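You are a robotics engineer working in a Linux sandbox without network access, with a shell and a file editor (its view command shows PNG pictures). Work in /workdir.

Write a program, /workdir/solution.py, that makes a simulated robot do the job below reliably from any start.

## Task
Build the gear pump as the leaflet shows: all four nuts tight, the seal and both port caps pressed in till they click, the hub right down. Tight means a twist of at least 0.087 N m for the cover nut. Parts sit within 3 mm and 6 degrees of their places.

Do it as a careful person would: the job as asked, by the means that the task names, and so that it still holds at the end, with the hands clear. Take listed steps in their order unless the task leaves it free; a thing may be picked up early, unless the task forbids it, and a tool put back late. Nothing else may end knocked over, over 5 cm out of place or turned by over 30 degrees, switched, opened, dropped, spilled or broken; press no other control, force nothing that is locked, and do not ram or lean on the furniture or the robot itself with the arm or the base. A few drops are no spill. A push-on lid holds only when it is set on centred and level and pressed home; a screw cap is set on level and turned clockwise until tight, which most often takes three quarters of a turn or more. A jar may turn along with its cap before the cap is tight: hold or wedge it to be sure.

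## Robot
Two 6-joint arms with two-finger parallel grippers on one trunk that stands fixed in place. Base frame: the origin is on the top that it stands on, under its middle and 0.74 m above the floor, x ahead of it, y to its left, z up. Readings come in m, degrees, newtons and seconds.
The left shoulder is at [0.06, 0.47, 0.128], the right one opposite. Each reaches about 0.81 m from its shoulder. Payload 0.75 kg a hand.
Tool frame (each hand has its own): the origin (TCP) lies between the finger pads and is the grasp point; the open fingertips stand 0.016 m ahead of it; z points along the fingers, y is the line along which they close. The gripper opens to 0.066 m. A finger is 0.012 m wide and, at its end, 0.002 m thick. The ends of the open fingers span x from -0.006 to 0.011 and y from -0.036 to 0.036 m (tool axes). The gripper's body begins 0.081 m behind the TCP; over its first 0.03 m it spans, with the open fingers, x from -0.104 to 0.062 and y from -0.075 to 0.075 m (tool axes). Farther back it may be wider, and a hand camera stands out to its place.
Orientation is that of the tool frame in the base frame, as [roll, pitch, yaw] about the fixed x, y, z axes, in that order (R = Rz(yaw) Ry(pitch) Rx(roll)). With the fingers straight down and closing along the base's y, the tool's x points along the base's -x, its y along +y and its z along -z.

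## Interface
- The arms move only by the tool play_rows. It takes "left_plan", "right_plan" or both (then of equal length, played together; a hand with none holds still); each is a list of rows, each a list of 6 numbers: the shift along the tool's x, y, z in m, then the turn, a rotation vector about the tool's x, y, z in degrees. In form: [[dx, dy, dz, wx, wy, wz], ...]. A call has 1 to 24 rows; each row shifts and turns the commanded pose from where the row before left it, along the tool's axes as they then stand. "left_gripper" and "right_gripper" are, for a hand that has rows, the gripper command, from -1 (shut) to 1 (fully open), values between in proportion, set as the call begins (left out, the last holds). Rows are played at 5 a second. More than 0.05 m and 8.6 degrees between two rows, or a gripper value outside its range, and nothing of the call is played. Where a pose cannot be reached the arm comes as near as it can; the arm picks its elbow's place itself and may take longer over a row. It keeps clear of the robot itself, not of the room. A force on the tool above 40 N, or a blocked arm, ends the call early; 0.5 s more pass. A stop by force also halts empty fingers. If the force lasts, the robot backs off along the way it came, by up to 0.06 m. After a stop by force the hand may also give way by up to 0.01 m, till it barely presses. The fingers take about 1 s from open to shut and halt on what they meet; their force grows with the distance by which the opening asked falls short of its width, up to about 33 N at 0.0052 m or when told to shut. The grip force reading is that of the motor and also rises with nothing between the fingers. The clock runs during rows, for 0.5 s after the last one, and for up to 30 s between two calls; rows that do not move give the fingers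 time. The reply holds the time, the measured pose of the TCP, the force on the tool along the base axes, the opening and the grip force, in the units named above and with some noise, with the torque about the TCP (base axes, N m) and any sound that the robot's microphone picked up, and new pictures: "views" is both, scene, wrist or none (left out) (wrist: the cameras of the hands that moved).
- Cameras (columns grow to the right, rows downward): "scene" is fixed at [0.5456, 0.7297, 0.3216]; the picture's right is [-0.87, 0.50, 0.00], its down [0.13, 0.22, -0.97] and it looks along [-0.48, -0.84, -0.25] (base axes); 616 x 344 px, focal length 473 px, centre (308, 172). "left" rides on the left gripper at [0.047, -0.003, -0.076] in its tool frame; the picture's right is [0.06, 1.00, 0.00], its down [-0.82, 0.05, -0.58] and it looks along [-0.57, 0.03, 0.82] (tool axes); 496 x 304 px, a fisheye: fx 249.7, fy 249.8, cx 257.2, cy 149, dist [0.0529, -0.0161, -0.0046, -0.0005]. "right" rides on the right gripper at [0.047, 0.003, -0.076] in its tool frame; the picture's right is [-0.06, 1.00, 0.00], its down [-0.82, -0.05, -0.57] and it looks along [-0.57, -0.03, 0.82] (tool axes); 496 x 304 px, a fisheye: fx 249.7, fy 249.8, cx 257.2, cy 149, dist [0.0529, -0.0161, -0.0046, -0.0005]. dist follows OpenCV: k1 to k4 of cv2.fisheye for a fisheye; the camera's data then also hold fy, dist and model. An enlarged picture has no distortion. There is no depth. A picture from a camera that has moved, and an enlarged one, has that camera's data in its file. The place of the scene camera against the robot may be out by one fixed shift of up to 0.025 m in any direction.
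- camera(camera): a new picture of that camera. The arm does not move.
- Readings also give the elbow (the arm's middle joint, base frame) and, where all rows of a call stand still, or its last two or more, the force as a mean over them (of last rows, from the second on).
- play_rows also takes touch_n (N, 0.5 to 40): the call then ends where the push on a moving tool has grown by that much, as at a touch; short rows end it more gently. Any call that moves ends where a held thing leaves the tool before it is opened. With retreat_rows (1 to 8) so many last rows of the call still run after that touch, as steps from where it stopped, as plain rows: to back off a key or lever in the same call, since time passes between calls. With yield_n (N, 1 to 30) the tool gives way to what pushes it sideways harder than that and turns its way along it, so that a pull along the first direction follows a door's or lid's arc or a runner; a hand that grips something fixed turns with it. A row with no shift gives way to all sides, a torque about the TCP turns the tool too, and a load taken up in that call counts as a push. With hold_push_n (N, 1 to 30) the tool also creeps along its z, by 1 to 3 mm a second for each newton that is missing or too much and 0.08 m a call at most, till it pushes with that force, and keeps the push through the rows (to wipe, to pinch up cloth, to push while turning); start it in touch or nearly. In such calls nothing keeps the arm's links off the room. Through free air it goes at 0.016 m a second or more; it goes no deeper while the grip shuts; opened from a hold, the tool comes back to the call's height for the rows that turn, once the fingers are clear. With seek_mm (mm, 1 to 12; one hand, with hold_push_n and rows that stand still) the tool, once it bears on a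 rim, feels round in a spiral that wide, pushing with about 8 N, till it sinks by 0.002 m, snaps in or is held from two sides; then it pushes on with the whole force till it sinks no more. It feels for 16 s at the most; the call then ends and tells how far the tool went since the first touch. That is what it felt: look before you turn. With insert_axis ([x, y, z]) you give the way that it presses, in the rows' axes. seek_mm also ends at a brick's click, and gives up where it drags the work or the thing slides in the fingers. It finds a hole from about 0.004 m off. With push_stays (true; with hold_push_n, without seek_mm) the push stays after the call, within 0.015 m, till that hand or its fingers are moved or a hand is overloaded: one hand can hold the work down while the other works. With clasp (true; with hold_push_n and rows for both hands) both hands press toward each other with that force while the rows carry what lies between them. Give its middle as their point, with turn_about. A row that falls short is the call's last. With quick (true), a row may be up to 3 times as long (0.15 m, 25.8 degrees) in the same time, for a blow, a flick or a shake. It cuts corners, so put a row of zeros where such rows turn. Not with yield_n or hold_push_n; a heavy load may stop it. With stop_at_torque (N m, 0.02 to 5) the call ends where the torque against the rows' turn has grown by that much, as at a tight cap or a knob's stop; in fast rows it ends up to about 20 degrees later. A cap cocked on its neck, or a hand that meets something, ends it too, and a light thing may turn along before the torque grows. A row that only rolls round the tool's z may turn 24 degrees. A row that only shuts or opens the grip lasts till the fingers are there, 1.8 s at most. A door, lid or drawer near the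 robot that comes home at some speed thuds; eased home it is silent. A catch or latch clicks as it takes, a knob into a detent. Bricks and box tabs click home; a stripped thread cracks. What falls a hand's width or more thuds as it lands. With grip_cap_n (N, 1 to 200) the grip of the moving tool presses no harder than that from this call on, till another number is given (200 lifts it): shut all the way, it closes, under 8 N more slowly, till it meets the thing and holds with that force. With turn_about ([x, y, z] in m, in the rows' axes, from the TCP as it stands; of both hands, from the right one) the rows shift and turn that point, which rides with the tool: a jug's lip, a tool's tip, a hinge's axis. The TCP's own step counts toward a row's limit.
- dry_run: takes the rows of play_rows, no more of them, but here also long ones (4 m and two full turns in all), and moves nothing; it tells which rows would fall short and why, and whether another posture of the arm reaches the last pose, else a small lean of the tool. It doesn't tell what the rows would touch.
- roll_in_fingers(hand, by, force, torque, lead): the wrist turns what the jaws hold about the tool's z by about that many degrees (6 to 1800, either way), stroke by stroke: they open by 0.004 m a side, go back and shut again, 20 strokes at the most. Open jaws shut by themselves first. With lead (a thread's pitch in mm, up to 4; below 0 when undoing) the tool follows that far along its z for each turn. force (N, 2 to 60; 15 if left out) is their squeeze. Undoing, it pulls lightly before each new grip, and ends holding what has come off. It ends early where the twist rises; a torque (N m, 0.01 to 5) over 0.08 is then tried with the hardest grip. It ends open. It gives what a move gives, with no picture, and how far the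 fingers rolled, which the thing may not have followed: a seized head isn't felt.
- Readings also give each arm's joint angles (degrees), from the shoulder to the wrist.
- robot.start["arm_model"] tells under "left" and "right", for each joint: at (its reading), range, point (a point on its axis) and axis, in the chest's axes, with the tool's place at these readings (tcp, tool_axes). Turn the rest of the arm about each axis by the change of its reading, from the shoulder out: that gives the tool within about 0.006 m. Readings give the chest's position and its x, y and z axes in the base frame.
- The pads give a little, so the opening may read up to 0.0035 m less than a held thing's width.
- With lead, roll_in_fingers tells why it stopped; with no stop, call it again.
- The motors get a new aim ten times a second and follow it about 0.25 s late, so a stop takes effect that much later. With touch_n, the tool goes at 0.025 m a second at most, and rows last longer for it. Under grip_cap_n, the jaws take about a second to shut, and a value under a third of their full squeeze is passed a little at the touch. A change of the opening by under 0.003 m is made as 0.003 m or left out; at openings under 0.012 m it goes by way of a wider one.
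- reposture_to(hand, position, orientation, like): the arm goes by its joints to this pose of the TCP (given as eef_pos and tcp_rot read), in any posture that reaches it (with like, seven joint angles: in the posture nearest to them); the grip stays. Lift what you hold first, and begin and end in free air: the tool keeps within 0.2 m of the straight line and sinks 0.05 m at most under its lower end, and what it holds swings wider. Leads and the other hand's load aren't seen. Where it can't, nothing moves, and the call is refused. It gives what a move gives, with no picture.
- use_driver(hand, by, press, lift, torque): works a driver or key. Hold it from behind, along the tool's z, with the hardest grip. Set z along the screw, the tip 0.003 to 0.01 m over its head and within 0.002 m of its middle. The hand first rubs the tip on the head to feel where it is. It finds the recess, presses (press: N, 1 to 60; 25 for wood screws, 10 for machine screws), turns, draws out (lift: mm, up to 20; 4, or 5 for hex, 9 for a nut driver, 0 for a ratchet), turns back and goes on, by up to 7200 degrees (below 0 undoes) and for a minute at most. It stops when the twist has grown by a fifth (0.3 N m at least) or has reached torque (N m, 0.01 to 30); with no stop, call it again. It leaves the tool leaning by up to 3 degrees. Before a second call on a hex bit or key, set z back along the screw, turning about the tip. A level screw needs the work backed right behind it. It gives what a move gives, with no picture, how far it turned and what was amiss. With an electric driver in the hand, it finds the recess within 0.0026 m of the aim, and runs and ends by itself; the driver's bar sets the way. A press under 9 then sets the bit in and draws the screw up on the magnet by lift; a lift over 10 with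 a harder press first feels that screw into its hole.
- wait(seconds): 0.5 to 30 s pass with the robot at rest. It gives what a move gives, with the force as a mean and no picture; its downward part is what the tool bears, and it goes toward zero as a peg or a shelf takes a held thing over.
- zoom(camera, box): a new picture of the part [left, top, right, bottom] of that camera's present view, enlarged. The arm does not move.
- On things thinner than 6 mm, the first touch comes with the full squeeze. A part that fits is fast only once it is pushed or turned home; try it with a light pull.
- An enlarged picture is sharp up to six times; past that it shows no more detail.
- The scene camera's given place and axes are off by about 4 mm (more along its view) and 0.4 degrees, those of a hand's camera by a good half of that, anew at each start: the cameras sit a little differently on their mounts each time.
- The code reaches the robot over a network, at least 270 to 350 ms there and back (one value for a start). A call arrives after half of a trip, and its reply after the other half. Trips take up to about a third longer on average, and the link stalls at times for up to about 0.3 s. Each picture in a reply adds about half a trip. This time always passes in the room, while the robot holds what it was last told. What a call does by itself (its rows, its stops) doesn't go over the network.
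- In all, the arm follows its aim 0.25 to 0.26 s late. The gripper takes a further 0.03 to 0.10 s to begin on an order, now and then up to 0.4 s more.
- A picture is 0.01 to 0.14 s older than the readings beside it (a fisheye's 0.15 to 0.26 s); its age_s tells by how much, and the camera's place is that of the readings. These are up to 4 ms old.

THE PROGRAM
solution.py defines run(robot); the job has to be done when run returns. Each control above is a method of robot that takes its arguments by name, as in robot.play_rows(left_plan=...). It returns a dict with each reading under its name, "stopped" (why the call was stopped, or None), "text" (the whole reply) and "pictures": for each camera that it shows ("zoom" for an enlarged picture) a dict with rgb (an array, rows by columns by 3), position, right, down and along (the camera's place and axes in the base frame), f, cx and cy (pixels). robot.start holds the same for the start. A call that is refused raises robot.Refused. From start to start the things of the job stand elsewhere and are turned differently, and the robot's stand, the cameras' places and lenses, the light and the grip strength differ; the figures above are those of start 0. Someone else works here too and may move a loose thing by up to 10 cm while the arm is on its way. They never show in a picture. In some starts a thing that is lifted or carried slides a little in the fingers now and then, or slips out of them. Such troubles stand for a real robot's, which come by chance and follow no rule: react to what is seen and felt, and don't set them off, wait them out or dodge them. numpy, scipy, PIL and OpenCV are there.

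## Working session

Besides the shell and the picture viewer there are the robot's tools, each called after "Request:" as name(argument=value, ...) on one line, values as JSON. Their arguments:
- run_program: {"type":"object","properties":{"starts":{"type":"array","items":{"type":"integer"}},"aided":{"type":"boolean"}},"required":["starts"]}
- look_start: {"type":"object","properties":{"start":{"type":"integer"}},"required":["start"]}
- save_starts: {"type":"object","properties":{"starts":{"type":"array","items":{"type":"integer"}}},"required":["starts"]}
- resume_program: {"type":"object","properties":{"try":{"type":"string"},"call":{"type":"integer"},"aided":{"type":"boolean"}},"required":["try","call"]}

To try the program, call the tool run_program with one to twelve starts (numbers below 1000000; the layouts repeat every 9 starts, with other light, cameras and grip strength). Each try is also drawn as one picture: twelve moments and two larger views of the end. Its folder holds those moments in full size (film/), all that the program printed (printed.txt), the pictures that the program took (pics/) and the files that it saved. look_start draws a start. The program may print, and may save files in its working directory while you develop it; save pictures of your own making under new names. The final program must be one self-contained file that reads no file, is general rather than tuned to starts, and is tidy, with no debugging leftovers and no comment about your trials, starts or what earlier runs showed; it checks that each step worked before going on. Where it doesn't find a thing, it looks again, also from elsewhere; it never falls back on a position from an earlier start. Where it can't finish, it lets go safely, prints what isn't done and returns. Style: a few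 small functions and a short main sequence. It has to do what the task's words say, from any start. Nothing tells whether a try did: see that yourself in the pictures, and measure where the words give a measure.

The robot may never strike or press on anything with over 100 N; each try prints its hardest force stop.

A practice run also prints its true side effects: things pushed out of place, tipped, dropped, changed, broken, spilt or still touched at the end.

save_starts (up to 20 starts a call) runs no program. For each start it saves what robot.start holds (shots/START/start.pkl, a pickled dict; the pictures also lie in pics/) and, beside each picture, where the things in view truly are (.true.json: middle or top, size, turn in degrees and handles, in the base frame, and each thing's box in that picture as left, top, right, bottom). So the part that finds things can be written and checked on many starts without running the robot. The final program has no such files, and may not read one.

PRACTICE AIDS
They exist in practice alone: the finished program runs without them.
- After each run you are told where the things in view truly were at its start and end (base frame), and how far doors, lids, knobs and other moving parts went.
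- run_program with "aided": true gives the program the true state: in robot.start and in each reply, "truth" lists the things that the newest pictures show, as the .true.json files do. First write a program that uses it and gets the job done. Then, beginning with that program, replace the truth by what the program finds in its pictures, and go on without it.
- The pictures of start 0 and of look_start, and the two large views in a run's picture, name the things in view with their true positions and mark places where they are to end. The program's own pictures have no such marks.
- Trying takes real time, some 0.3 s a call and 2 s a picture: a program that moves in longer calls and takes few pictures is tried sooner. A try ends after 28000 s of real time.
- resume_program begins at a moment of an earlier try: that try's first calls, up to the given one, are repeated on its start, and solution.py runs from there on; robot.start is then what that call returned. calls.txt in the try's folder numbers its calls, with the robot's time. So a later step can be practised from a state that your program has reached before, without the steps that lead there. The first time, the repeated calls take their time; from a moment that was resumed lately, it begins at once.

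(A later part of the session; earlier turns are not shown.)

```bash
cd /workdir; cat src/60_pick*
```

```text
# ---------------------------------------------------------------- finding and taking the parts

ROUND = range(0, 360, 15)


@dataclass(eq=False)
class Part:
    """A kind of part, with its width between the fingers and the height of their tips above its foot."""
    name: str
    shape: Shape
    width: float
    tips: float
    sure: float             # the support at which a picture is taken to show it
    grips: tuple = ROUND    # the directions that the tool's x may take in the part's frame
    leans: tuple = (0, -14, 14, -26, 26)
    rests: tuple = (0,)     # the heights above the bench at which it may be found
    pad: float = 3.0        # where along the tool's x it is held
    play: float = 0.0       # by how much it is turned when it does not go in
    squeeze: float = 200.0
    fallen: object = None   # the same thing lying on its side

    @property
    def large(self):
        return self.width > 50


def grasp(part, place, grip, height=0.0):
    """The tool's pose for that turn and lean, or that high above it."""
    return place @ downward(0, 0, part.tips + height, *grip) @ pose(x=-part.pad)


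def look_at(arm, shape, place, margin=12, screens=()):
    return arm.look(place @ pose(z=shape.top / 2), max(shape.radius, shape.top / 2) + margin, screens)


def at_height(view, shape, place, height):
    """The place at that height where the shape's top would show in the same spot of the picture."""
    sight = apply(place, (0, 0, shape.top)) - view.camera[:3, 3]
    return pose(*sight * (height - place[2, 3]) / sight[2]) @ place


def recognise_slab(view, shape, guess, reach):
    """Finds a layer of the pump, which may lie askew on something, and tells it from the other layers."""
    support, place = view.search(shape, variants(guess, np.arange(-6, 7, 1.5), (-3, 0, 3)), [3, 3, 3, 0.2, 0.2, 8], reach)
    if support < 0.88:
        tilts = [pose(wy=tilt) for tilt in range(-24, 25, 8)] + [pose(wx=tilt) for tilt in (-15, -7, 7, 15)]
        guesses = [way @ tilt for way in variants(guess, (-3, 0, 3), (-6, 0, 6)) for tilt in tilts]
        askew = view.search(shape, guesses, [3, 3, 5, 6, 6, 4], reach, count=8)
        support, place = askew if askew[0] > support + 0.05 else (support, place)
    rivals = [view.support(rival, way) for rival in (PLATE, CASE, COVER) if rival is not shape
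              for way in variants(place, (0, 180), [shape.top - rival.top])]
    return support * (support > max(rivals)), place


def recognise(arm, view, part, guess, reach):
    """The support for the part within reach of the guess, and its place."""
    shape = part.shape
    if part.large:
        return recognise_slab(view, shape, guess, reach)
    heights = [arm.bench(*guess[:2, 3]) + rest for rest in part.rests]
    heights = [guess[2, 3]] + [height for height in heights if abs(height - guess[2, 3]) > 3]
    turns = range(0, 360, 5) if shape is HUB else (-9, -3, 3, 9) if shape.period else (0,)
    spread = [3, 3, 0.4, 0.2, 0.2, 8]
    support, place = max((view.search(shape, variants(at_height(view, shape, guess, height), turns), spread, reach)
                          for height in heights), key=first)
    if shape is HUB:
        place = max(variants(place, (0, 120, 240)), key=lambda way: view.support(HUB_FLAT, way))
    return support, place


def spot(arm, view, part, centre, radius):
    """The places where a picture from high up shows the part, the clearest first."""
    floor, leads, places = arm.bench(*centre), [], []
    for rest in part.rests:
        leads += sweep([view], part.shape, floor + rest, centre, radius, 3 if part.large else 6)
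    for _, guess in sorted(leads, key=first, reverse=True)[:4 if part.large else 8]:
        support, place = recognise(arm, view, part, guess, 5)
        apart = all(norm((place - other)[:2, 3]) > 8 for _, other in places)
        if support > part.sure and apart and norm((place - arm.places[FIXTURE])[:2, 3]) > 60:
            places.append((support, place))
    return [place for _, place in sorted(places, key=first, reverse=True)]


def lookouts(arm, part):
    """The middles and radii of the pictures in which to look for the part, the likeliest first."""
    hints = [] if arm.last_seen is None else [arm.last_seen[:2, 3]]
    if part.shape is NUT:
        hints += [apply(arm.places[NUT_TRAY], (10, y, 0))[:2] for y in (-47, 47)]
    if part.width > 25:
        return [(centre, 230) for centre in hints + [(x, arm.sign * y) for x, y in BENCH]]
    tiles = [np.array([x, arm.sign * y]) for x in range(-10, 360, 120) for y in range(-80, 410, 120)]
    tiles.sort(key=lambda tile: min((norm(tile - hint) for hint in hints), default=0))
    return [(centre, 75) for centre in hints + tiles]


def leads(job, arm, part):
    """Places where the part may be, each with the way it lies. It looks round only as far as it has to."""
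    if arm.last_seen is None and job.slots.get(part.shape):
        tray_shape, slot = job.slots[part.shape].pop(0)
        arm.last_seen = arm.places[tray_shape] @ slot
        yield part, arm.last_seen
    for centre, radius in lookouts(arm, part):
        for _ in range(3):
            view, seen = look_down(arm, *centre, radius), False
            for kind in filter(None, (part, part.fallen)):
                for place in spot(arm, view, kind, centre, radius):
                    seen = True
                    yield kind, place
            if not seen:
                break


def obstacles(job, arm, view, place):
    """What stands near a part, as upright rods: x, y, radius and top."""
    base = arm.places[FIXTURE]
    rods = [(*apply(base, (x, y, STUD_TOP)), 10) for x, y in STUDS]
    rods += [(*apply(at, (0, 0, shape.top)), shape.radius + 5) for shape, at in job.screens(arm)[1:]]
    if NUT_TRAY in arm.places:
        tray_place = arm.places[NUT_TRAY]
        rods += [(*apply(tray_place, (side * x, y, top)), radius) for x, y in PEGS for side in (1, -1)
                 for radius, top in ((5.3 - 0.7 * side, 16), (2.7, 23))]
        rods += [(*apply(other, (0, 0, shape.top)), shape.radius) for shape, least in ((NUT, 0.7), (FALLEN_NUT, 0.55))
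                 for score, other in sweep([view], shape, tray_place[2, 3] + 8, place[:2, 3], 22) if score > least]
    return [(x, y, radius, top) for x, y, top, radius in rods if norm((x, y) - place[:2, 3]) > 5]


def clearance(tool, opening, rods):
    """The least gap between the hand and the rods."""
    corners = np.array([finger(opening, side, up) for side in (1, -1) for up in (*range(0, 20, 2), *range(20, 80, 5))])
    body = [(x, y, -81) for x in np.linspace(-104, 62, 14) for y in np.linspace(-75, 75, 13)]
    points = apply(tool, np.vstack([*np.vstack(np.linspace(corners[:, :2], corners[:, 2:], 7)), body]))
    return min([9.0] + [np.min(norm(points[points[:, 2] < top + 1, :2] - (x, y), axis=1) - radius, initial=9)
                        for x, y, radius, top in rods])


def choose_grip(arm, part, place, seat, opening, rods):
    """The turn and lean of the tool that suit the part's place and its seat best, of those that the arm can take."""
    options = []
    for grip in ((turn, lean) for turn in part.grips for lean in part.leans):
        swing = abs(wrap(yaw(place) + grip[0] - arm.facing))
        swing += abs(wrap(yaw(seat) + grip[0] - arm.facing, part.shape.period or 1))
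        cost = swing + 2.5 * abs(grip[1]) + 80 * max(2.5 - clearance(grasp(part, place, grip), opening, rods), 0)
        options += [(cost, grip, 7), (cost + 75, grip, 3)]
    return next((grip for _, grip, room in sorted(options)[:80]
                 if arm.reaches(arm.route(grasp(part, place, grip)), room)), None)


def squared(held, part):
    """The part's place in the fingers once they have centred it and lie flat on it."""
    upright = pose(wx=180) @ held
    lean = np.degrees(np.arctan2(upright[0, 2], upright[2, 2]))
    turn = yaw(pose(wy=-lean) @ upright)
    if part.grips is not ROUND:
        turn = min((-grip for grip in part.grips), key=lambda way: abs(wrap(way - turn)))
    return pose(wx=180) @ pose(upright[0, 3], 0, upright[2, 3], wy=lean) @ pose(wz=turn)


def approach(job, arm, part, guess, seat, opening):
    """Looks at the guess from above and then from just over the part. Gives the tool's pose for taking it, and its place."""
    shape, over = part.shape, part.shape.top - part.tips + 3
    grip = choose_grip(arm, part, guess, seat, opening, [])
    if grip is None:
        return None
    arm.travel(grasp(part, guess, grip, over + 22), OPEN)
    view = look_at(arm, shape, guess, 24)
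    support, place = recognise(arm, view, part, guess, 10)
    grip = support > part.sure and choose_grip(arm, part, place, seat, opening, obstacles(job, arm, view, place))
    if not grip:
        return None
    arm.move(grasp(part, place, grip, over + 14), opening=opening)
    arm.arrive(grasp(part, place, grip, over), 1.0)
    support, place = look_at(arm, shape, place).search(shape, [place], [2, 2, 0.4, 0.2, 0.2, 3], 3)
    return (grasp(part, place, grip), place) if support > 0.8 * part.sure else None


def pick(job, arm, part, guess, seat):
    """Takes the part if it is near the guess, in a grip that suits the seat."""
    opening = min(part.width + (7 if 9 < part.width < 11 else 12), OPEN)
    tool, place = approach(job, arm, part, guess, seat, opening) or (None, None)
    if tool is None:
        return False
    arm.last_seen = place
    if part.tips < 0 and place[2, 3] < arm.bench(*place[:2, 3]) + 5:
        tool = pose(z=0.5 - part.tips) @ tool
    arm.move(tool, pace=3)
    if arm.miss(tool)[2] < 2.5 - min(part.tips, 0) / 2:
        arm.grip(0, part.squeeze)
        if -3.5 < arm.opening - part.width < 1.5:
            arm.part, arm.held, arm.clicked = part, squared(inv(arm.tool) @ place, part), False
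            arm.move(pose(z=25) @ tool, pace=4)
            return True
        arm.grip(opening)
    arm.move(pose(z=part.shape.top - part.tips + 5) @ tool, pace=5)
    return False


def rise(arm):
    arm.move(pose(z=max(SAFE_Z - 5 + TIP - arm.tool[2, 3], 10)) @ arm.true_pose(arm.goal), pace=8)


def let_go(arm):
    width, arm.part = arm.part.width, None
    arm.grip(min(width + 8, OPEN))


def put_down(arm, tool):
    """Lowers what the hand holds to that pose, where it rests on the bench, and leaves it there."""
    arm.travel(pose(z=25) @ tool)
    arm.move(tool, pace=2)
    let_go(arm)
    rise(arm)


def stand_up(arm):
    """Turns a nut that lay on its side over so far that it settles on its end, on the free bench by the fixture."""
    x, y, _ = apply(arm.places[FIXTURE], (52, 97 * arm.sign, 0))
    middle, floor = apply(arm.held, (0, 0, 5)), arm.bench(x, y)
    tool = downward(x, y, 0, 0, 38)
    put_down(arm, pose(*((x, y, floor + 6.5) - apply(tool, middle))) @ tool)
    return pose(x, y, floor)


def fetch(job, arm, part, seat):
    """Finds and takes the part, unless the hand has it. One that lies on its side is stood up first."""
    for _ in range(4):
        if not arm.part and not any(pick(job, arm, kind, guess, seat) for kind, guess in leads(job, arm, part)):
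            break
        if arm.part is part:
            return
        arm.last_seen = stand_up(arm)
    raise Trouble(f"no {part.name} could be found and taken")
```

```bash
cd /workdir; cat src/70_fit* src/80_job*
```

```text
# ---------------------------------------------------------------- fitting the parts

HOPS = [(0, 0, 0), (1, 0, 0), (-1, 0, 0), (0, 0, 1), (0, 0, -1), (0, 1, 0), (0, -1, 0), (1, 1, -1), (-1, -1, 1),
        (1, -1, 1), (-1, 1, -1), (2, 0, 0), (-2, 0, 0), (0, 0, 2), (0, 0, -2)]


@dataclass(eq=False)
class Step:
    """Where a part's foot belongs in the fixture, and how far above that it first meets something and is let go."""
    side: str
    part: Part
    seat: tuple
    mouth: float
    stop: float
    home: object = None     # what is done before it is let go
    finish: object = None   # and after

    @property
    def needs_force(self):
        return self.home is press or self.finish is not None


def look_in_hand(arm, grasped):
    """Corrects the held part's place in the fingers by a picture: it may have slid along them."""
    shape = arm.part.shape
    view = look_at(arm, shape, arm.tool @ grasped, 16)
    pads = view.tool @ pose(arm.part.pad, 0, TIP - 4)
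    guesses = [view.tool @ pose(z=slide) @ grasped for slide in (0, -2.5, 2.5, 5, 7.5)]
    places = [view.fit(shape, guess, [0.4, 0.3, 1.2, 0.3, 1.5, 2.5], 0.7, pads)[0] for guess in guesses]
    best = max(places, key=lambda place: view.support(shape, place) - 0.02 * norm((place - guesses[0])[:3, 3]))
    arm.held = inv(view.tool) @ best


def lower(arm, seat, mouth, stop):
    """Takes the held part down its seat's axis, with a push where it binds. Tells whether it got to the stop."""
    height, pace = max(mouth - 5.5, stop), 1.5
    while True:
        tool = arm.placing(seat, height)
        arm.move(tool, pace=pace)
        if arm.miss(tool)[2] > 2 and arm.height_over(seat) < mouth - 2.5:
            arm.move(tool, push=max(13 - arm.miss(tool)[2], 3))
            arm.move(tool, pace=pace)
        if arm.miss(tool)[2] > 2.5 or height == stop:
            return arm.miss(tool)[2] <= 2.5
        height, pace = max(height - 12, stop), 2.2


def insert(arm, step, seat):
    """Feels the held part onto its seat, beside the first aim if need be, and lets it go there."""
    part, grasped = step.part, arm.held
    swing = wrap(arm.facing + (15 if part.shape is NUT else 0) - yaw(arm.placing(seat)))
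    seat = seat @ pose(wz=swing - wrap(swing, part.shape.period or 1))
    arm.travel(arm.placing(seat, max(step.mouth + 15, STUD_TOP + 5 - step.seat[2] - part.tips)))
    for along, across, turn in HOPS:
        look_in_hand(arm, grasped)
        aim = pose(*apply(pose(wz=yaw(arm.tool)), (along, across, 0))) @ seat @ pose(wz=turn * part.play)
        arm.arrive(arm.placing(aim, step.mouth + 5))
        if lower(arm, aim, step.mouth, step.stop) and (not step.home or step.home(arm, aim)):
            return let_go(arm)
        arm.move(arm.placing(aim, step.mouth + 9), pace=4)
    raise Trouble(f"the {part.name} does not go in")


def settle(arm, seat):
    """Sets the part down with a light push."""
    arm.move(arm.placing(seat), push=6)
    arm.move(arm.placing(seat, arm.height_over(seat)))
    return True


def push_till_click(arm, tool):
    """Pushes down toward that pose, harder each time, till there is a click and once more."""
    for force in 6, 12, 18, 24, 29, 33, 33:
        home = arm.clicked
        arm.move(pose(z=arm.miss(tool)[2] - 0.5) @ tool, push=force - 6 * home)
        if home:
            break
    arm.move(pose(z=arm.miss(tool)[2]) @ tool)
    return arm.clicked


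def press(arm, seat):
    return push_till_click(arm, arm.placing(seat))


def press_rim(arm, seat):
    """Presses the seal in with a fingertip on either side of the shaft, so that it stays round."""
    tool = downward(*seat[:2, 3], seat[2, 3] + SEAL.top, arm.facing) @ pose(x=-3.5)
    arm.move(pose(z=20) @ tool, pace=4)
    arm.grip(15)
    arm.arrive(pose(z=12) @ tool)
    arm.move(pose(z=7) @ tool, pace=1.5)
    if not push_till_click(arm, tool):
        raise Trouble("the seal does not click")


def start_thread(arm, seat):
    arm.move(arm.placing(seat, 6), pace=1, push=3)
    arm.roll(wrap(yaw(arm.tool) - 60))
    arm.turned = 0
    return True


def screw(arm, seat):
    """Runs the nut down its stud with the fingers, half a turn at a time, till it is tight."""
    arm.move(downward(*seat[:2, 3], seat[2, 3] + 5.5, 60), pace=2, opening=18)
    arm.way = np.full(6, 0.5)
    arm.play([arm.goal + arm.lag(arm.goal)])
    idle, twist = [0.07], 0
    for _ in range(20):
        arm.roll(-180)
        arm.grip(0)
        width, end = arm.opening, arm.turned + 180
        while arm.turned < end:
            by = min(end - arm.turned, 180 if arm.turned < 1980 else 30 if twist < 0.04 else 10)
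            arm.turned += by
            arm.roll(by)
            reading = arm.reply[f"{arm.side}_wrist_torque"][2]
            twist = reading - np.median(idle)
            if twist > 0.15 or twist > 0.07 and arm.opening > width + 0.35:
                arm.roll(-3)
                return arm.grip(18)
            if twist < 0.04:
                idle.append(reading)
        arm.grip(18)
    raise Trouble("the nut does not come tight")


DOWELS = Part("dowel", DOWEL, 8, 32, 0.4)
PLATES = Part("wear plate", PLATE, 56, -3, 0.75, (90, 270), rests=(16, 0), play=0.8)
GEAR_CASE = Part("gear case", CASE, 56, 4, 0.75, (90, 270), play=0.8)
DRIVE_GEAR = Part("drive gear", DRIVE, 12, 48, 0.5)
IDLER_GEAR = Part("idler gear", IDLER, 12, 36, 0.5, play=4)
FRONT_COVER = Part("front cover", COVER, 56, 4, 0.75, (90, 270), play=0.8)
WASHERS = Part("washer", WASHER, 16.7, -2.5, 0.7)
FALLEN_NUTS = Part("nut", FALLEN_NUT, 10.4, 2.5, 0.7, (0, 180), (-27,), (8, 0))
NUTS = Part("nut", NUT, 10, 1.5, 0.8, range(30, 360, 60), (0,), (8, 16.5, 0), pad=0, fallen=FALLEN_NUTS)

STEPS = [
    *(Step("right", DOWELS, (x, 0, -14), 14, 1, settle) for x in (DOWEL_X, -DOWEL_X)),
    Step("right", PLATES, (0, 0, 0), STUD_TOP, 4),
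    Step("right", GEAR_CASE, (0, 0, 4), STUD_TOP - 4, 0, settle),
    Step("right", DRIVE_GEAR, (0, 0.3 - GEAR_Y, -9), 20, 1, settle),
    Step("right", IDLER_GEAR, (0, GEAR_Y - 0.4, -9), 20, 4),
    Step("right", PLATES, (0, 0, 24), SHAFT_TOP - 24, 4),
    Step("left", FRONT_COVER, (0, 0, 28), SHAFT_TOP - 28, 0, settle),
    *(Step("left", WASHERS, (x, y, 48), STUD_TOP - 48, 4) for x, y in STUDS),
    *(Step("left", NUTS, (x, y, 51), STUD_TOP - 51, 7, start_thread, screw) for x, y in STUDS),
    Step("right", Part("red cap", RED_CAP, 15.6, 8, 0.45), (-PORT_X, PORT_Y, 43), 5, 4.5, press),
    Step("right", Part("blue cap", BLUE_CAP, 17.6, 8, 0.45), (PORT_X, PORT_Y, 43), 5, 4.5, press),
    Step("right", Part("seal", SEAL, 22, 8.5, 0.7, squeeze=5), (0, -GEAR_Y, 40), SHAFT_TOP - 40, 9.5, finish=press_rim),
    Step("left", Part("hub", HUB, 29.3, 4, 0.6, play=5), (0, -GEAR_Y, 57.3), SHAFT_TOP - 57.3, 1, settle),
]


# ---------------------------------------------------------------- the job

class Job:
    """The arms, what is still in the trays, and what has been fitted (in the fixture's frame)."""

    def __init__(self, robot):
        self.arms = {side: Arm(robot, side) for side in ("left", "right")}
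        self.busy, self.fitted, self.slots = None, {}, {}
        for tray_shape, slots in SLOTS.items():
            for shape, slot in slots:
                self.slots.setdefault(shape, []).append((tray_shape, slot))

    def use(self, side):
        """Parks the other arm and gives this one; with no side, parks both."""
        if self.busy and self.busy.side != side:
            self.busy.travel(downward(300, 430 * self.busy.sign, 200, self.busy.facing), OPEN)
        self.busy = self.arms.get(side)
        return self.busy

    def screens(self, arm):
        base = arm.places[FIXTURE]
        return [(FIXTURE, base)] + [(step.part.shape, base @ place) for step, place in self.fitted.items()]

    def seat(self, arm, step):
        """The step's seat as this arm finds it. The idler and the hub are turned to suit the drive gear."""
        drive = sum(yaw(place) for done, place in self.fitted.items() if done.part is DRIVE_GEAR)
        return arm.places[FIXTURE] @ pose(*step.seat, wz={IDLER: 15 - drive, HUB: drive}.get(step.part.shape, 0))


def bronze(view, place):
    """Whether the layer at that place has the colour of a wear plate."""
    red, _, blue = np.median(sample(view.rgb, view.project(place, [[(x, y, 4) for x, y in four(22, 18) + four(6, 38)]]))[0], 0)
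    return red > 1.8 * blue


def inspect(job, arm, step, seat, least):
    """Looks at the seat, from a second side if need be. Gives the part's place if it is seen on the seat's axis."""
    shape = step.part.shape
    turns = np.arange(0, shape.period, 3) if shape in (NUT, IDLER, DRIVE) else (-9, 0, 9) if shape is HUB else (0,)
    for side in 0, 45:
        arm.move(downward(*seat[:2, 3], SAFE_Z - 5, arm.facing + side) @ pose(x=10), opening=OPEN)
        view = look_at(arm, shape, seat, 20, job.screens(arm))
        guesses = variants(seat, turns, np.arange(0, step.mouth + 1, 2))
        support, place = view.search(shape, guesses, [0.5, 0.5, 2, 0.3, 0.3, 4], 0.8)
        if support > least and (place - seat)[2, 3] > -2.5 and (shape is not PLATE or bronze(view, place)):
            return place
    return None


def work(job, arm, step, seat, in_place):
    """Fetches and fits the part, as far as that is still to do. Tells whether all went well."""
    try:
        if not in_place:
            fetch(job, arm, step.part, seat)
            insert(arm, step, seat)
        if step.finish:
            step.finish(arm, seat)
        return True
    except Trouble as trouble:
        print(f"{trouble}; trying again")
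        return False


def install(job, step):
    """Does one step till the part is seen to sit on its seat."""
    arm, part, place = job.use(step.side), step.part, None
    seat, arm.last_seen = job.seat(arm, step), None
    for _ in range(5):
        done = work(job, arm, step, seat, in_place=step.finish and place is not None)
        if not arm.part and arm.opening < 14:
            arm.grip(18)
        rise(arm)
        place = None if arm.part else inspect(job, arm, step, seat, part.sure * (0.5 if done else 0.85))
        if place is not None:
            if (place - seat)[2, 3] < (2.5 if part.large else 5.5) and (done or not step.needs_force):
                job.fitted[step] = inv(arm.places[FIXTURE]) @ pose(*seat[:3, 3], wz=yaw(place))
                return
            if not step.finish:
                pick(job, arm, part, place, seat)
    raise Trouble(f"the {part.name} could not be fitted")


def withdraw(job):
    """Puts back what a hand still holds, and parks the arms."""
    arm = job.busy
    if arm.part:
        put_down(arm, arm.placing(arm.last_seen))
    job.use(None)


def run(robot):
    job = Job(robot)
    try:
        for side in job.arms:
            survey(job.use(side))
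        for step in STEPS:
            install(job, step)
    except (Trouble, robot.Refused) as trouble:
        print(f"Stopped: {trouble}. Not fitted:", ", ".join(step.part.name for step in STEPS if step not in job.fitted))
    try:
        withdraw(job)
    except (Trouble, robot.Refused) as trouble:
        print(f"The arm could not be parked: {trouble}")
```

```bash
cd /workdir; cat src/10_shape.py src/20_parts.py src/30_view.py src/50_survey.py
```

```text
# ---------------------------------------------------------------- shapes

def line(a, b, step=2.0):
    """Samples of a straight edge: rows of a point and the edge's direction there."""
    a, b = np.array(a, float), np.array(b, float)
    count = int(np.clip(norm(b - a) / step, 2, 24))
    share = (np.arange(count)[:, None] + 0.5) / count
    return np.c_[a + (b - a) * share, np.tile((b - a) / norm(b - a), (count, 1))]


def ring(radius, z, x=0.0, y=0.0, arc=(0, 360)):
    count = int(np.clip(4 * radius, 16, 48) * (arc[1] - arc[0]) / 360)
    angle = arc[0] + (arc[1] - arc[0]) * (np.arange(count) + 0.5) / count
    return np.c_[polar(radius, angle) + (x, y), np.full(count, z), polar(1, angle + 90), np.zeros(count)]


def path(corners, z, step=2.0):
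    return np.vstack([line((*a, z), (*b, z), step) for a, b in zip(corners, corners[1:])])


def outline(hx, hy, z, corner, x=0.0, y=0.0):
    """The four sides of a rectangle, without its rounded corners."""
    sides = [line((x + s * hx, y - hy + corner, z), (x + s * hx, y + hy - corner, z), 3) for s in (1, -1)]
    ends = [line((x - hx + corner, y + s * hy, z), (x + hx - corner, y + s * hy, z), 3) for s in (1, -1)]
    return np.vstack(sides + ends)


def moved(place, rows):
    return np.c_[apply(place, rows[:, :3]), rows[:, 3:] @ place[:3, :3].T]


def four(x, y):
    return [(x, y), (-x, -y), (-x, y), (x, -y)]


def prism(corners, z0, z1):
    return np.array([(x, y, z) for x, y in corners for z in (z0, z1)])


class Shape:
    """What a camera can see of a thing: sharp edges, upright rods (x, y, radius, z0, z1) and convex blocks."""

    def __init__(self, edges, rods=(), blocks=(), period=360):
        self.edges, self.rods, self.period = np.vstack(edges), rods, period
        bodies = [prism(polar(r - 0.15, np.arange(0, 360, 20)) + (x, y), z0, z1) for x, y, r, z0, z1 in rods]
        self.hulls = [ConvexHull(body).equations for body in bodies + list(blocks)]
        self.radius = norm(self.edges[:, :2], axis=1).max()
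        self.top = self.edges[:, 2].max()

    def hides(self, eye, points):
        """Which points lie behind this shape as seen from the eye (all in the shape's frame)."""
        hidden = np.zeros(len(points), bool)
        for hull in self.hulls:
            depth = hull[:, :3] @ eye + hull[:, 3] + 0.25
            slope = (points - eye) @ hull[:, :3].T + 1e-9
            cut = -depth / slope
            hidden |= np.where(slope < 0, cut, 0).max(1) < np.where(slope > 0, cut, 1).min(1).clip(max=1)
        return hidden

    def samples(self, eye):
        """The edges and the rods' flanks that can be seen from the eye."""
        rows = [self.edges]
        for x, y, radius, z0, z1 in self.rods:
            away = np.hypot(eye[0] - x, eye[1] - y)
            if away > 2 * radius:
                toward = np.degrees(np.arctan2(eye[1] - y, eye[0] - x))
                for side in (1, -1):
                    foot = polar(radius, toward + side * np.degrees(np.arccos(radius / away))) + (x, y)
                    rows.append(line((*foot, z0), (*foot, z1), 1 + (z1 - z0) / 12))
        rows = np.vstack(rows)
        return rows[~self.hides(eye, rows[:, :3])]


# ---------------------------------------------------------------- the things of the job

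TIP, OPEN = 16.0, 66.0
STUDS = four(18, 37)
DOWEL_X, GEAR_Y, PORT_X, PORT_Y = 20.5, 13.4, 14.1, 12.7
STUD_TOP, SHAFT_TOP = 63.0, 72.0


def slab(height, holes, period=180):
    """One layer of the pump. The holes' dark edges lie at the foot of their chamfers."""
    edges = [outline(28, 47, height - 0.5, 7)] + [ring(3.4, height - 0.8, x, y) for x, y in STUDS]
    return Shape(edges + holes, blocks=[prism(four(28, 47), 0, height - 1)], period=period)


def dowel_holes(z):
    return [ring(4.25, z, x) for x in (DOWEL_X, -DOWEL_X)]


def teeth(z):
    return [line((*polar(10.2, a + s * 7.5), z - 0.5), (*polar(14.6, a + s * 1.8), z - 0.5), 1.4)
            for a in range(0, 360, 30) for s in (1, -1)]


def hub():
    jaws = [polar(np.array([7.95, 14.45, 14.45, 14.45, 7.95, 7.95]), np.array([-19, -21.5, 0, 21.5, 19, -19]) + a)
            for a in (90, 210, 330)]
    edges = [ring(14.65, 14.1), ring(5.15, 14.5), line((-2.6, 3.8, 14.1), (2.6, 3.8, 14.1), 0.6)]
    return Shape(edges + [path(jaw, 21.8, 1.1) for jaw in jaws], blocks=[prism(jaw, 15, 21) for jaw in jaws])


def fallen_nut():
    """The two upper faces of a nut that lies on its side, with its axis along x."""
    eaves = [(4.9, 7.85), (0, 10.7), (-4.9, 7.85)]
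    ends = [line((x, *a), (x, *b), 0.6) for x in (4.15, -4.15) for a, b in zip(eaves, eaves[1:])]
    return Shape(ends + [line((-4, *eave), (4, *eave), 0.6) for eave in eaves], period=180)


def tray(hx, hy, height):
    screws = [ring(4.12, height + 1, s * (hx - 8.1), -s * (hy - 8.2)) for s in (1, -1)]
    return Shape([outline(hx, hy, height, 6)] + screws, period=180)


def cap(radius):
    return Shape([ring(radius, 15.2), ring(radius, 5.1)], [(0, 0, radius, 5.1, 15.2)], period=0)


def finger(opening, side, up):
    """The corners of one finger's cross-section that far up from its tip, in the tool's frame."""
    inner, outer = opening / 2 - 0.12 + 0.105 * up, opening / 2 + 1.43 + 0.458 * up
    return np.array([(x, side * y, TIP - up) for x in (-1.46 - 0.372 * up, 8.52 + 0.194 * up) for y in (inner, outer)])


def fingers(opening):
    """The fingers as the hand's camera sees them: their bare outline, and as something that blocks the view."""
    edges, blocks = [], []
    for side in (1, -1):
        tip, waist, root = (finger(opening, side, up) for up in (0, 25, 75))
        edges += [line(tip[0], tip[2], 0.8), line(tip[0], waist[0]), line(tip[3], waist[3])]
        blocks.append(np.vstack([tip, root, root + (0, side * 30, 0)]))
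    return Shape(edges), Shape(edges, blocks=blocks)


FIXTURE = Shape(
    [outline(46.04, 64.53, -20.9, 7)]
    + [outline(7.7, 3.66, -11.64, 1, x, y) for x, y in four(10.42, 51.47)]
    + [outline(3.66, 7.7, -11.64, 1, x, y) for x, y in four(32.48, 29.43)]
    + [ring(3.97, 0, x) for x in (DOWEL_X, -DOWEL_X)] + [ring(6.08, 0, 0, y) for y in (GEAR_Y, -GEAR_Y)]
    + [ring(1.87, STUD_TOP, x, y) for x, y in STUDS],
    [(x, y, 2.86, 0, STUD_TOP - 1) for x, y in STUDS], [prism(four(28, 47), -20, -0.5)], period=180)
FIXTURE_Z = 30.0

PLATE = slab(4, dowel_holes(3.2) + [ring(6.3, 3.2, 0, y) for y in (GEAR_Y, -GEAR_Y)])
CASE = slab(20, dowel_holes(19.2) + [ring(15.6, 19.1, 0, s * GEAR_Y, (90 * s - 142, 90 * s + 142)) for s in (1, -1)])
COVER = slab(20, [ring(r, 20, -PORT_X, PORT_Y) for r in (7.3, 9.5)] + [ring(r, 20, PORT_X, PORT_Y) for r in (8.3, 10.5)]
             + [ring(11.3, 19.5, 0, -GEAR_Y)], period=360)
DOWEL = Shape([ring(2.8, 48), ring(4, 46.8), ring(4, 1.2)], [(0, 0, 4, 1.2, 46.8)], period=0)
IDLER = Shape(teeth(34) + [ring(4.9, 46), ring(6, 44.9)], [(0, 0, 6, 34, 45)], period=30)
DRIVE = Shape(teeth(34) + [ring(5, 80.3, arc=(145, 395)), line((-3, 4, 80.3), (3, 4, 80.3), 1), ring(6, 66.3)],
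              [(0, 0, 6, 34, 66), (0, 0, 5, 67, 80)])
WASHER = Shape([ring(8.32, 2.8), ring(3.14, 2.6)], period=0)
NUT = Shape([path(polar(5.6, np.arange(0, 361, 60)), 8.5, 1), ring(3.26, 8.8)], period=60)
FALLEN_NUT = fallen_nut()
RED_CAP, BLUE_CAP = cap(7.82), cap(8.81)
SEAL = Shape([ring(11.04, 15.2), ring(6.33, 15.55)], [(0, 0, 11.04, 6, 15)], period=0)
HUB, HUB_FLAT = hub(), Shape([line((-2.6, 3.8, 14.1), (2.6, 3.8, 14.1), 0.3)])

GEAR_TRAY, NUT_TRAY, CAP_TRAY = tray(51.5, 94.4, 18), tray(41.9, 95, 7.3), tray(20.12, 52.3, 14)
SLOTS = {
    GEAR_TRAY: [(DOWEL, pose(-24.5, -32.25, 4)), (DOWEL, pose(-24.5, 32.25, 4)), (DRIVE, pose(24.5, -64.5, 4)),
                (IDLER, pose(24.5, 0, 4)), (SEAL, pose(24.5, 64.5, 12))],
    NUT_TRAY: [(WASHER, pose(-22, y, 16)) for y in (-69, -23, 23, 69)],
    CAP_TRAY: [(RED_CAP, pose(0, -25, 10)), (BLUE_CAP, pose(0, 25, 10))],
}
PEGS = [(22, y) for y in (-69, -23, 23, 69)]


# ---------------------------------------------------------------- seeing

def sample(image, pixels):
    pixels = pixels.astype(np.float32)
    return cv2.remap(image, pixels[..., 0], pixels[..., 1], cv2.INTER_LINEAR)


def gradients(rgb, blur):
    """The colour gradient's tensor, the level of its noise, and the edges' directions as doubled angles."""
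    smooth = cv2.GaussianBlur(16 * np.sqrt(rgb.astype(np.float32)), (0, 0), blur)
    gx, gy = cv2.Sobel(smooth, -1, 1, 0) / 8, cv2.Sobel(smooth, -1, 0, 1) / 8
    xx, xy, yy = (gx * gx).sum(2), (2 * gx * gy).sum(2), (gy * gy).sum(2)
    noise = 1.5 + 4 * float(np.median(xx + yy))
    return np.dstack([xx, xy, yy]), noise, np.dstack([xx - yy, xy]) / (xx + yy + noise)[..., None]


class View:
    """An enlarged picture from a hand's camera, with the camera's pose and what stands in its way."""

    def __init__(self, picture, q, hand, screens):
        self.rgb, self.q, self.hand, self.screens = picture["rgb"], q, hand, list(screens)
        self.tool = self.camera = np.eye(4)
        self.focal, self.centre = picture["f"], np.array([picture["cx"], picture["cy"]]) - 0.5
        self.tensor, self.noise, self.field = gradients(self.rgb, np.clip(self.focal / 900, 0.8, 1.6))

    def project(self, place, points):
        seen = apply(inv(self.camera) @ place, points)
        return self.focal * seen[..., :2] / seen[..., 2:].clip(min=1) + self.centre

    def scale(self, place):
        """Pixels per mm at that place."""
        return self.focal / max((inv(self.camera) @ place)[2, 3], 30)

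    def shows(self, place, points):
        pixels = self.project(place, points)
        keep = ((pixels > 3) & (pixels < np.array(self.rgb.shape[1::-1]) - 4)).all(1)
        for screen, at in [(self.hand, self.tool), *self.screens]:
            keep[keep] = ~screen.hides(apply(inv(at), self.camera[:3, 3]), apply(inv(at) @ place, points[keep]))
        return keep

    def visible(self, shape, place):
        rows = shape.samples(apply(inv(place), self.camera[:3, 3]))
        return rows[self.shows(place, rows[:, :3])]

    def normals(self, place, rows):
        pixels = self.project(place, rows[:, :3])
        along = self.project(place, rows[:, :3] + 0.1 * rows[:, 3:]) - pixels
        return pixels, along[:, ::-1] * (1, -1) / (norm(along, axis=1)[:, None] + 1e-9)

    def support(self, shape, place):
        """How well the picture bears out the shape at that place: about 0 for not at all, up to 1."""
        rows = self.visible(shape, place)
        if len(rows) < 12:
            return 0.0
        pixels, normal = self.normals(place, rows)
        return float((sample(self.field, pixels[None])[0] * doubled(normal)).sum(1).mean())

    def offsets(self, pixels, normal, width):
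        """How far along each normal the picture's edges lie, and how much that counts."""
        steps = np.arange(-2.5 * width - 1, 2.5 * width + 1.01, 0.5)
        tensor = sample(self.tensor, pixels[:, None] + steps[:, None] * normal[:, None])
        across = (tensor * np.c_[normal[:, 0] ** 2, normal.prod(1), normal[:, 1] ** 2][:, None]).sum(2)
        strength = ((2 * across - tensor[..., 0] - tensor[..., 2]).clip(min=0)
                    / (tensor[..., 0] + tensor[..., 2] + self.noise))[:, 1:-1]
        ridge = cv2.blur(np.sqrt(across.clip(min=0)), (3, 1))
        before, here, after = ridge[:, :-2], ridge[:, 1:-1], ridge[:, 2:]
        peak = (here > before) & (here >= after)
        where = steps[1:-1] + peak * 0.25 * (before - after) / (before - 2 * here + after - 1e-9)
        weight = peak * strength * here ** 0.5 * np.exp(-0.5 * (where / width) ** 2)
        total = weight.sum(1) + 1e-9
        return (weight * where).sum(1) / total, total / (total + 0.7)

    def fit(self, shape, place, spread, slack=1.0, about=None):
        """Fits the shape to the edges within slack mm, and gives its place and the picture's information matrix.

        The spread says how far each of the six numbers may be off, in the shape's own frame or in that of about.
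        """
        about = place if about is None else about
        inside = inv(about) @ place
        shift, prior = np.zeros(6), np.diag(1 / np.square(spread, dtype=float))
        information = np.zeros((6, 6))
        for width in np.r_[np.geomspace(max(slack * self.scale(place), 1.2), 1.0, 9), 1.0, 1.0, 1.0]:
            now = about @ pose(*shift)
            rows = self.visible(shape, now @ inside)
            if len(rows) < 12:
                break
            pixels, normal = self.normals(now @ inside, rows)
            offset, weight = self.offsets(pixels, normal, width)
            slopes = np.stack([((self.project(now @ pose(*step) @ inside, rows[:, :3]) - pixels) * normal).sum(1) / 0.01
                               for step in 0.01 * np.eye(6)], 1)
            weighted = slopes.T * weight / (width ** 2 + 3)
            information = weighted @ slopes
            shift += np.linalg.solve(information + prior, weighted @ offset - prior @ shift)
        return about @ pose(*shift) @ inside, information

    def search(self, shape, guesses, spread, reach, about=None, count=4):
        """Slides each guess by up to reach mm, fits the likeliest, and gives the best one's support and place.

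        The guesses slide in the level plane, or in the x-y plane of about.
        """
        step = max(reach / 12, 0.4)
        blurred = cv2.GaussianBlur(self.field, (0, 0), max(0.6 * step * self.scale(guesses[0]), 0.5))
        ticks = np.arange(-reach, reach + 0.01, step)
        shifts = np.array([(x, y, 0) for x in ticks for y in ticks]) @ (np.eye(3) if about is None else about[:3, :3].T)
        leads = []
        for guess in guesses:
            rows = self.visible(shape, guess)
            if len(rows) >= 12:
                rows = rows[np.unique(np.linspace(0, len(rows) - 1, 160).astype(int))]
                pixels = self.project(np.eye(4), shifts[:, None] + apply(guess, rows[:, :3]))
                score = (sample(blurred, pixels) * doubled(self.normals(guess, rows)[1])).sum(2).mean(1)
                leads.append((score.max(), pose(*shifts[score.argmax()]) @ guess))
        places = [self.fit(shape, place, spread, 2 * step, about)[0] for _, place in sorted(leads, key=first)[-count:]]
        return max([(self.support(shape, place), place) for place in places], key=first, default=(0.0, guesses[0]))


def doubled(normal):
    return np.c_[normal[:, 0] ** 2 - normal[:, 1] ** 2, 2 * normal[:, 0] * normal[:, 1]]


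def sweep(views, shape, height, centre, reach, count=3):
    """The likeliest places of an upright shape at that height within reach of the centre, by its largest flat face."""
    cell = np.clip(shape.radius / 20, 0.35, 2.0)
    levels = shape.edges[:, 2]
    face = levels[(abs(levels[:, None] - levels) < 1.6).dot(norm(shape.edges[:, :2], axis=1) ** 2).argmax()]
    rows = shape.edges[abs(levels - face) < 1.6]
    ticks = np.arange(-reach - shape.radius, reach + shape.radius, cell)
    grid = np.dstack([*np.meshgrid(ticks + centre[0], ticks + centre[1]), np.full((len(ticks),) * 2, height + face)])
    total, weights = 0, 1e-9
    for view in views:
        shown = view.shows(np.eye(4), grid.reshape(-1, 3)).reshape(grid.shape[:2])
        weight = cv2.erode(shown.astype(np.float32), np.ones((5, 5))) / norm(grid - view.camera[:3, 3], axis=2) ** 4 * 1e10
        smooth = cv2.GaussianBlur(view.rgb, (0, 0), max(0.4 * cell * view.scale(pose(*centre[:2], height)), 0.3))
        total = total + gradients(sample(smooth, view.project(np.eye(4), grid)), 0.7)[2] * weight[..., None]
        weights = weights + weight
    field = cv2.GaussianBlur((total / weights[..., None]).astype(np.float32), (0, 0), 0.8)
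    half = int(shape.radius / cell) + 2
    best, turns = np.full(grid.shape[:2], -1.0), np.zeros(grid.shape[:2])
    for turn in np.arange(0, max(shape.period, 1), 4):
        kernel = np.zeros((2 * half + 1, 2 * half + 1, 2), np.float32)
        spots = np.rint(apply(pose(wz=turn), rows[:, :3]) / cell).astype(int) + half
        np.add.at(kernel, (spots[:, 1], spots[:, 0]), doubled(apply(pose(wz=turn + 90), rows[:, 3:])) / len(rows))
        score = sum(cv2.filter2D(field[..., k], -1, kernel[..., k], borderType=cv2.BORDER_CONSTANT) for k in (0, 1))
        turns[score > best] = turn
        best = np.maximum(best, score)
    found = []
    for _ in range(count):
        spot = np.unravel_index(best.argmax(), best.shape)
        found.append((best[spot], pose(*grid[spot][:2], height, wz=turns[spot])))
        best[norm(grid - grid[spot], axis=2) < 0.6 * shape.radius] = -1
    return found


# ---------------------------------------------------------------- finding the fixed things

LOOSE = [6, 6, 6, 4, 4, 4]
BENCH = [(140, 280), (140, 120), (140, -20), (20, 200), (20, 70), (280, 230), (280, 70), (20, 280), (230, -80)]
TRAYS = {"left": [NUT_TRAY], "right": [GEAR_TRAY, CAP_TRAY]}


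def look_down(arm, x, y, radius=230):
    """A picture of the bench round that spot, from high up."""
    arm.travel(downward(np.clip(x, 140, 300), arm.sign * np.clip(arm.sign * y + 50, 30, 330), 220, arm.facing), OPEN)
    return arm.look(pose(x, y), radius)


def find_fingers(arm, views):
    for view in views:
        shape, bare = fingers(arm.opening)[0], view.hand
        arm.update(view).hand = shape
        place, information = view.fit(shape, view.tool, [4, 4, 4, 0.2, 0.2, 0.2], 4)
        if view.support(shape, place) > 0.75:
            arm.note(view, None, place, information)
        view.hand = bare
    return any(shape is None for _, shape, _, _ in arm.sightings)


def find_fixture(arm, views):
    """Finds the fixture with the arm still uncalibrated, and calibrates on it from close by."""
    fits = []
    for view in views:
        for _, guess in sweep([arm.update(view)], FIXTURE, FIXTURE_Z, view.tool[:2, 3], 200, 2):
            guesses = variants(guess, range(-6, 7, 2), (-8, 0, 8))
            fits.append((*view.search(FIXTURE, guesses, [9, 9, 12, 5, 5, 5], 15), view))
    support, place, view = max(fits, key=first)
    if support < 0.5:
        return False
    arm.note(view, FIXTURE, *view.fit(FIXTURE, place @ pose(wz=wrap(yaw(place), 180) - yaw(place)), LOOSE))
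    arm.travel(downward(*arm.places[FIXTURE][:2, 3], SAFE_Z, arm.facing - 40) @ pose(x=25))
    for turn, height in (-40, 82), (40, 78), (0, 78), (0, 40):
        arm.arrive(arm.places[FIXTURE] @ downward(0, 0, height, arm.facing + turn) @ pose(x=20), 3)
        view = arm.look(arm.places[FIXTURE], 90)
        support, place = view.search(FIXTURE, variants(arm.places[FIXTURE], range(-4, 5, 2), (-4, 0, 4)), LOOSE, 10)
        if support < 0.5:
            return False
        arm.note(view, FIXTURE, *view.fit(FIXTURE, place, LOOSE))
    return True


def find_tray(arm, shape, views):
    """Looks from close by where the tray seems to be, and keeps its place if it is there with its contents."""
    for _, guess in sweep([arm.update(view) for view in views], shape, 0, (130, 170 * arm.sign), 230, 3):
        x, y = guess[:2, 3]
        tool = downward(x, y + arm.sign * (shape.radius - 35), SAFE_Z + 0.3 * shape.radius, arm.facing)
        arm.travel(pose(z=8) @ tool)
        arm.arrive(tool, 3)
        view = arm.look(guess, shape.radius + 25)
        support, place = view.search(shape, variants(guess, np.arange(-4.5, 5, 1.5), (-4, 0, 4)), LOOSE, 10, count=8)
        contents, place = max(((np.mean([view.support(thing, way @ slot) for thing, slot in SLOTS[shape]]), way)
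                               for way in variants(place, (0, 180))), key=first)
        if support > 0.5 and contents > 0.2:
            arm.note(view, shape, *view.fit(shape, place, LOOSE))
            return True
    return False


def survey(arm):
    """Calibrates the arm, and finds the fixture and the trays that it serves."""
    arm.resync()
    views, wanted = [], TRAYS[arm.side]
    for spots in BENCH[:3], BENCH[3:]:
        views += [look_down(arm, x, arm.sign * y) for x, y in spots]
        if find_fingers(arm, views[-len(spots):]) and find_fixture(arm, views):
            wanted = [shape for shape in wanted if not find_tray(arm, shape, views)]
            if not wanted:
                return
    raise Trouble(f"the {arm.side} camera found no fixture or no tray")
```

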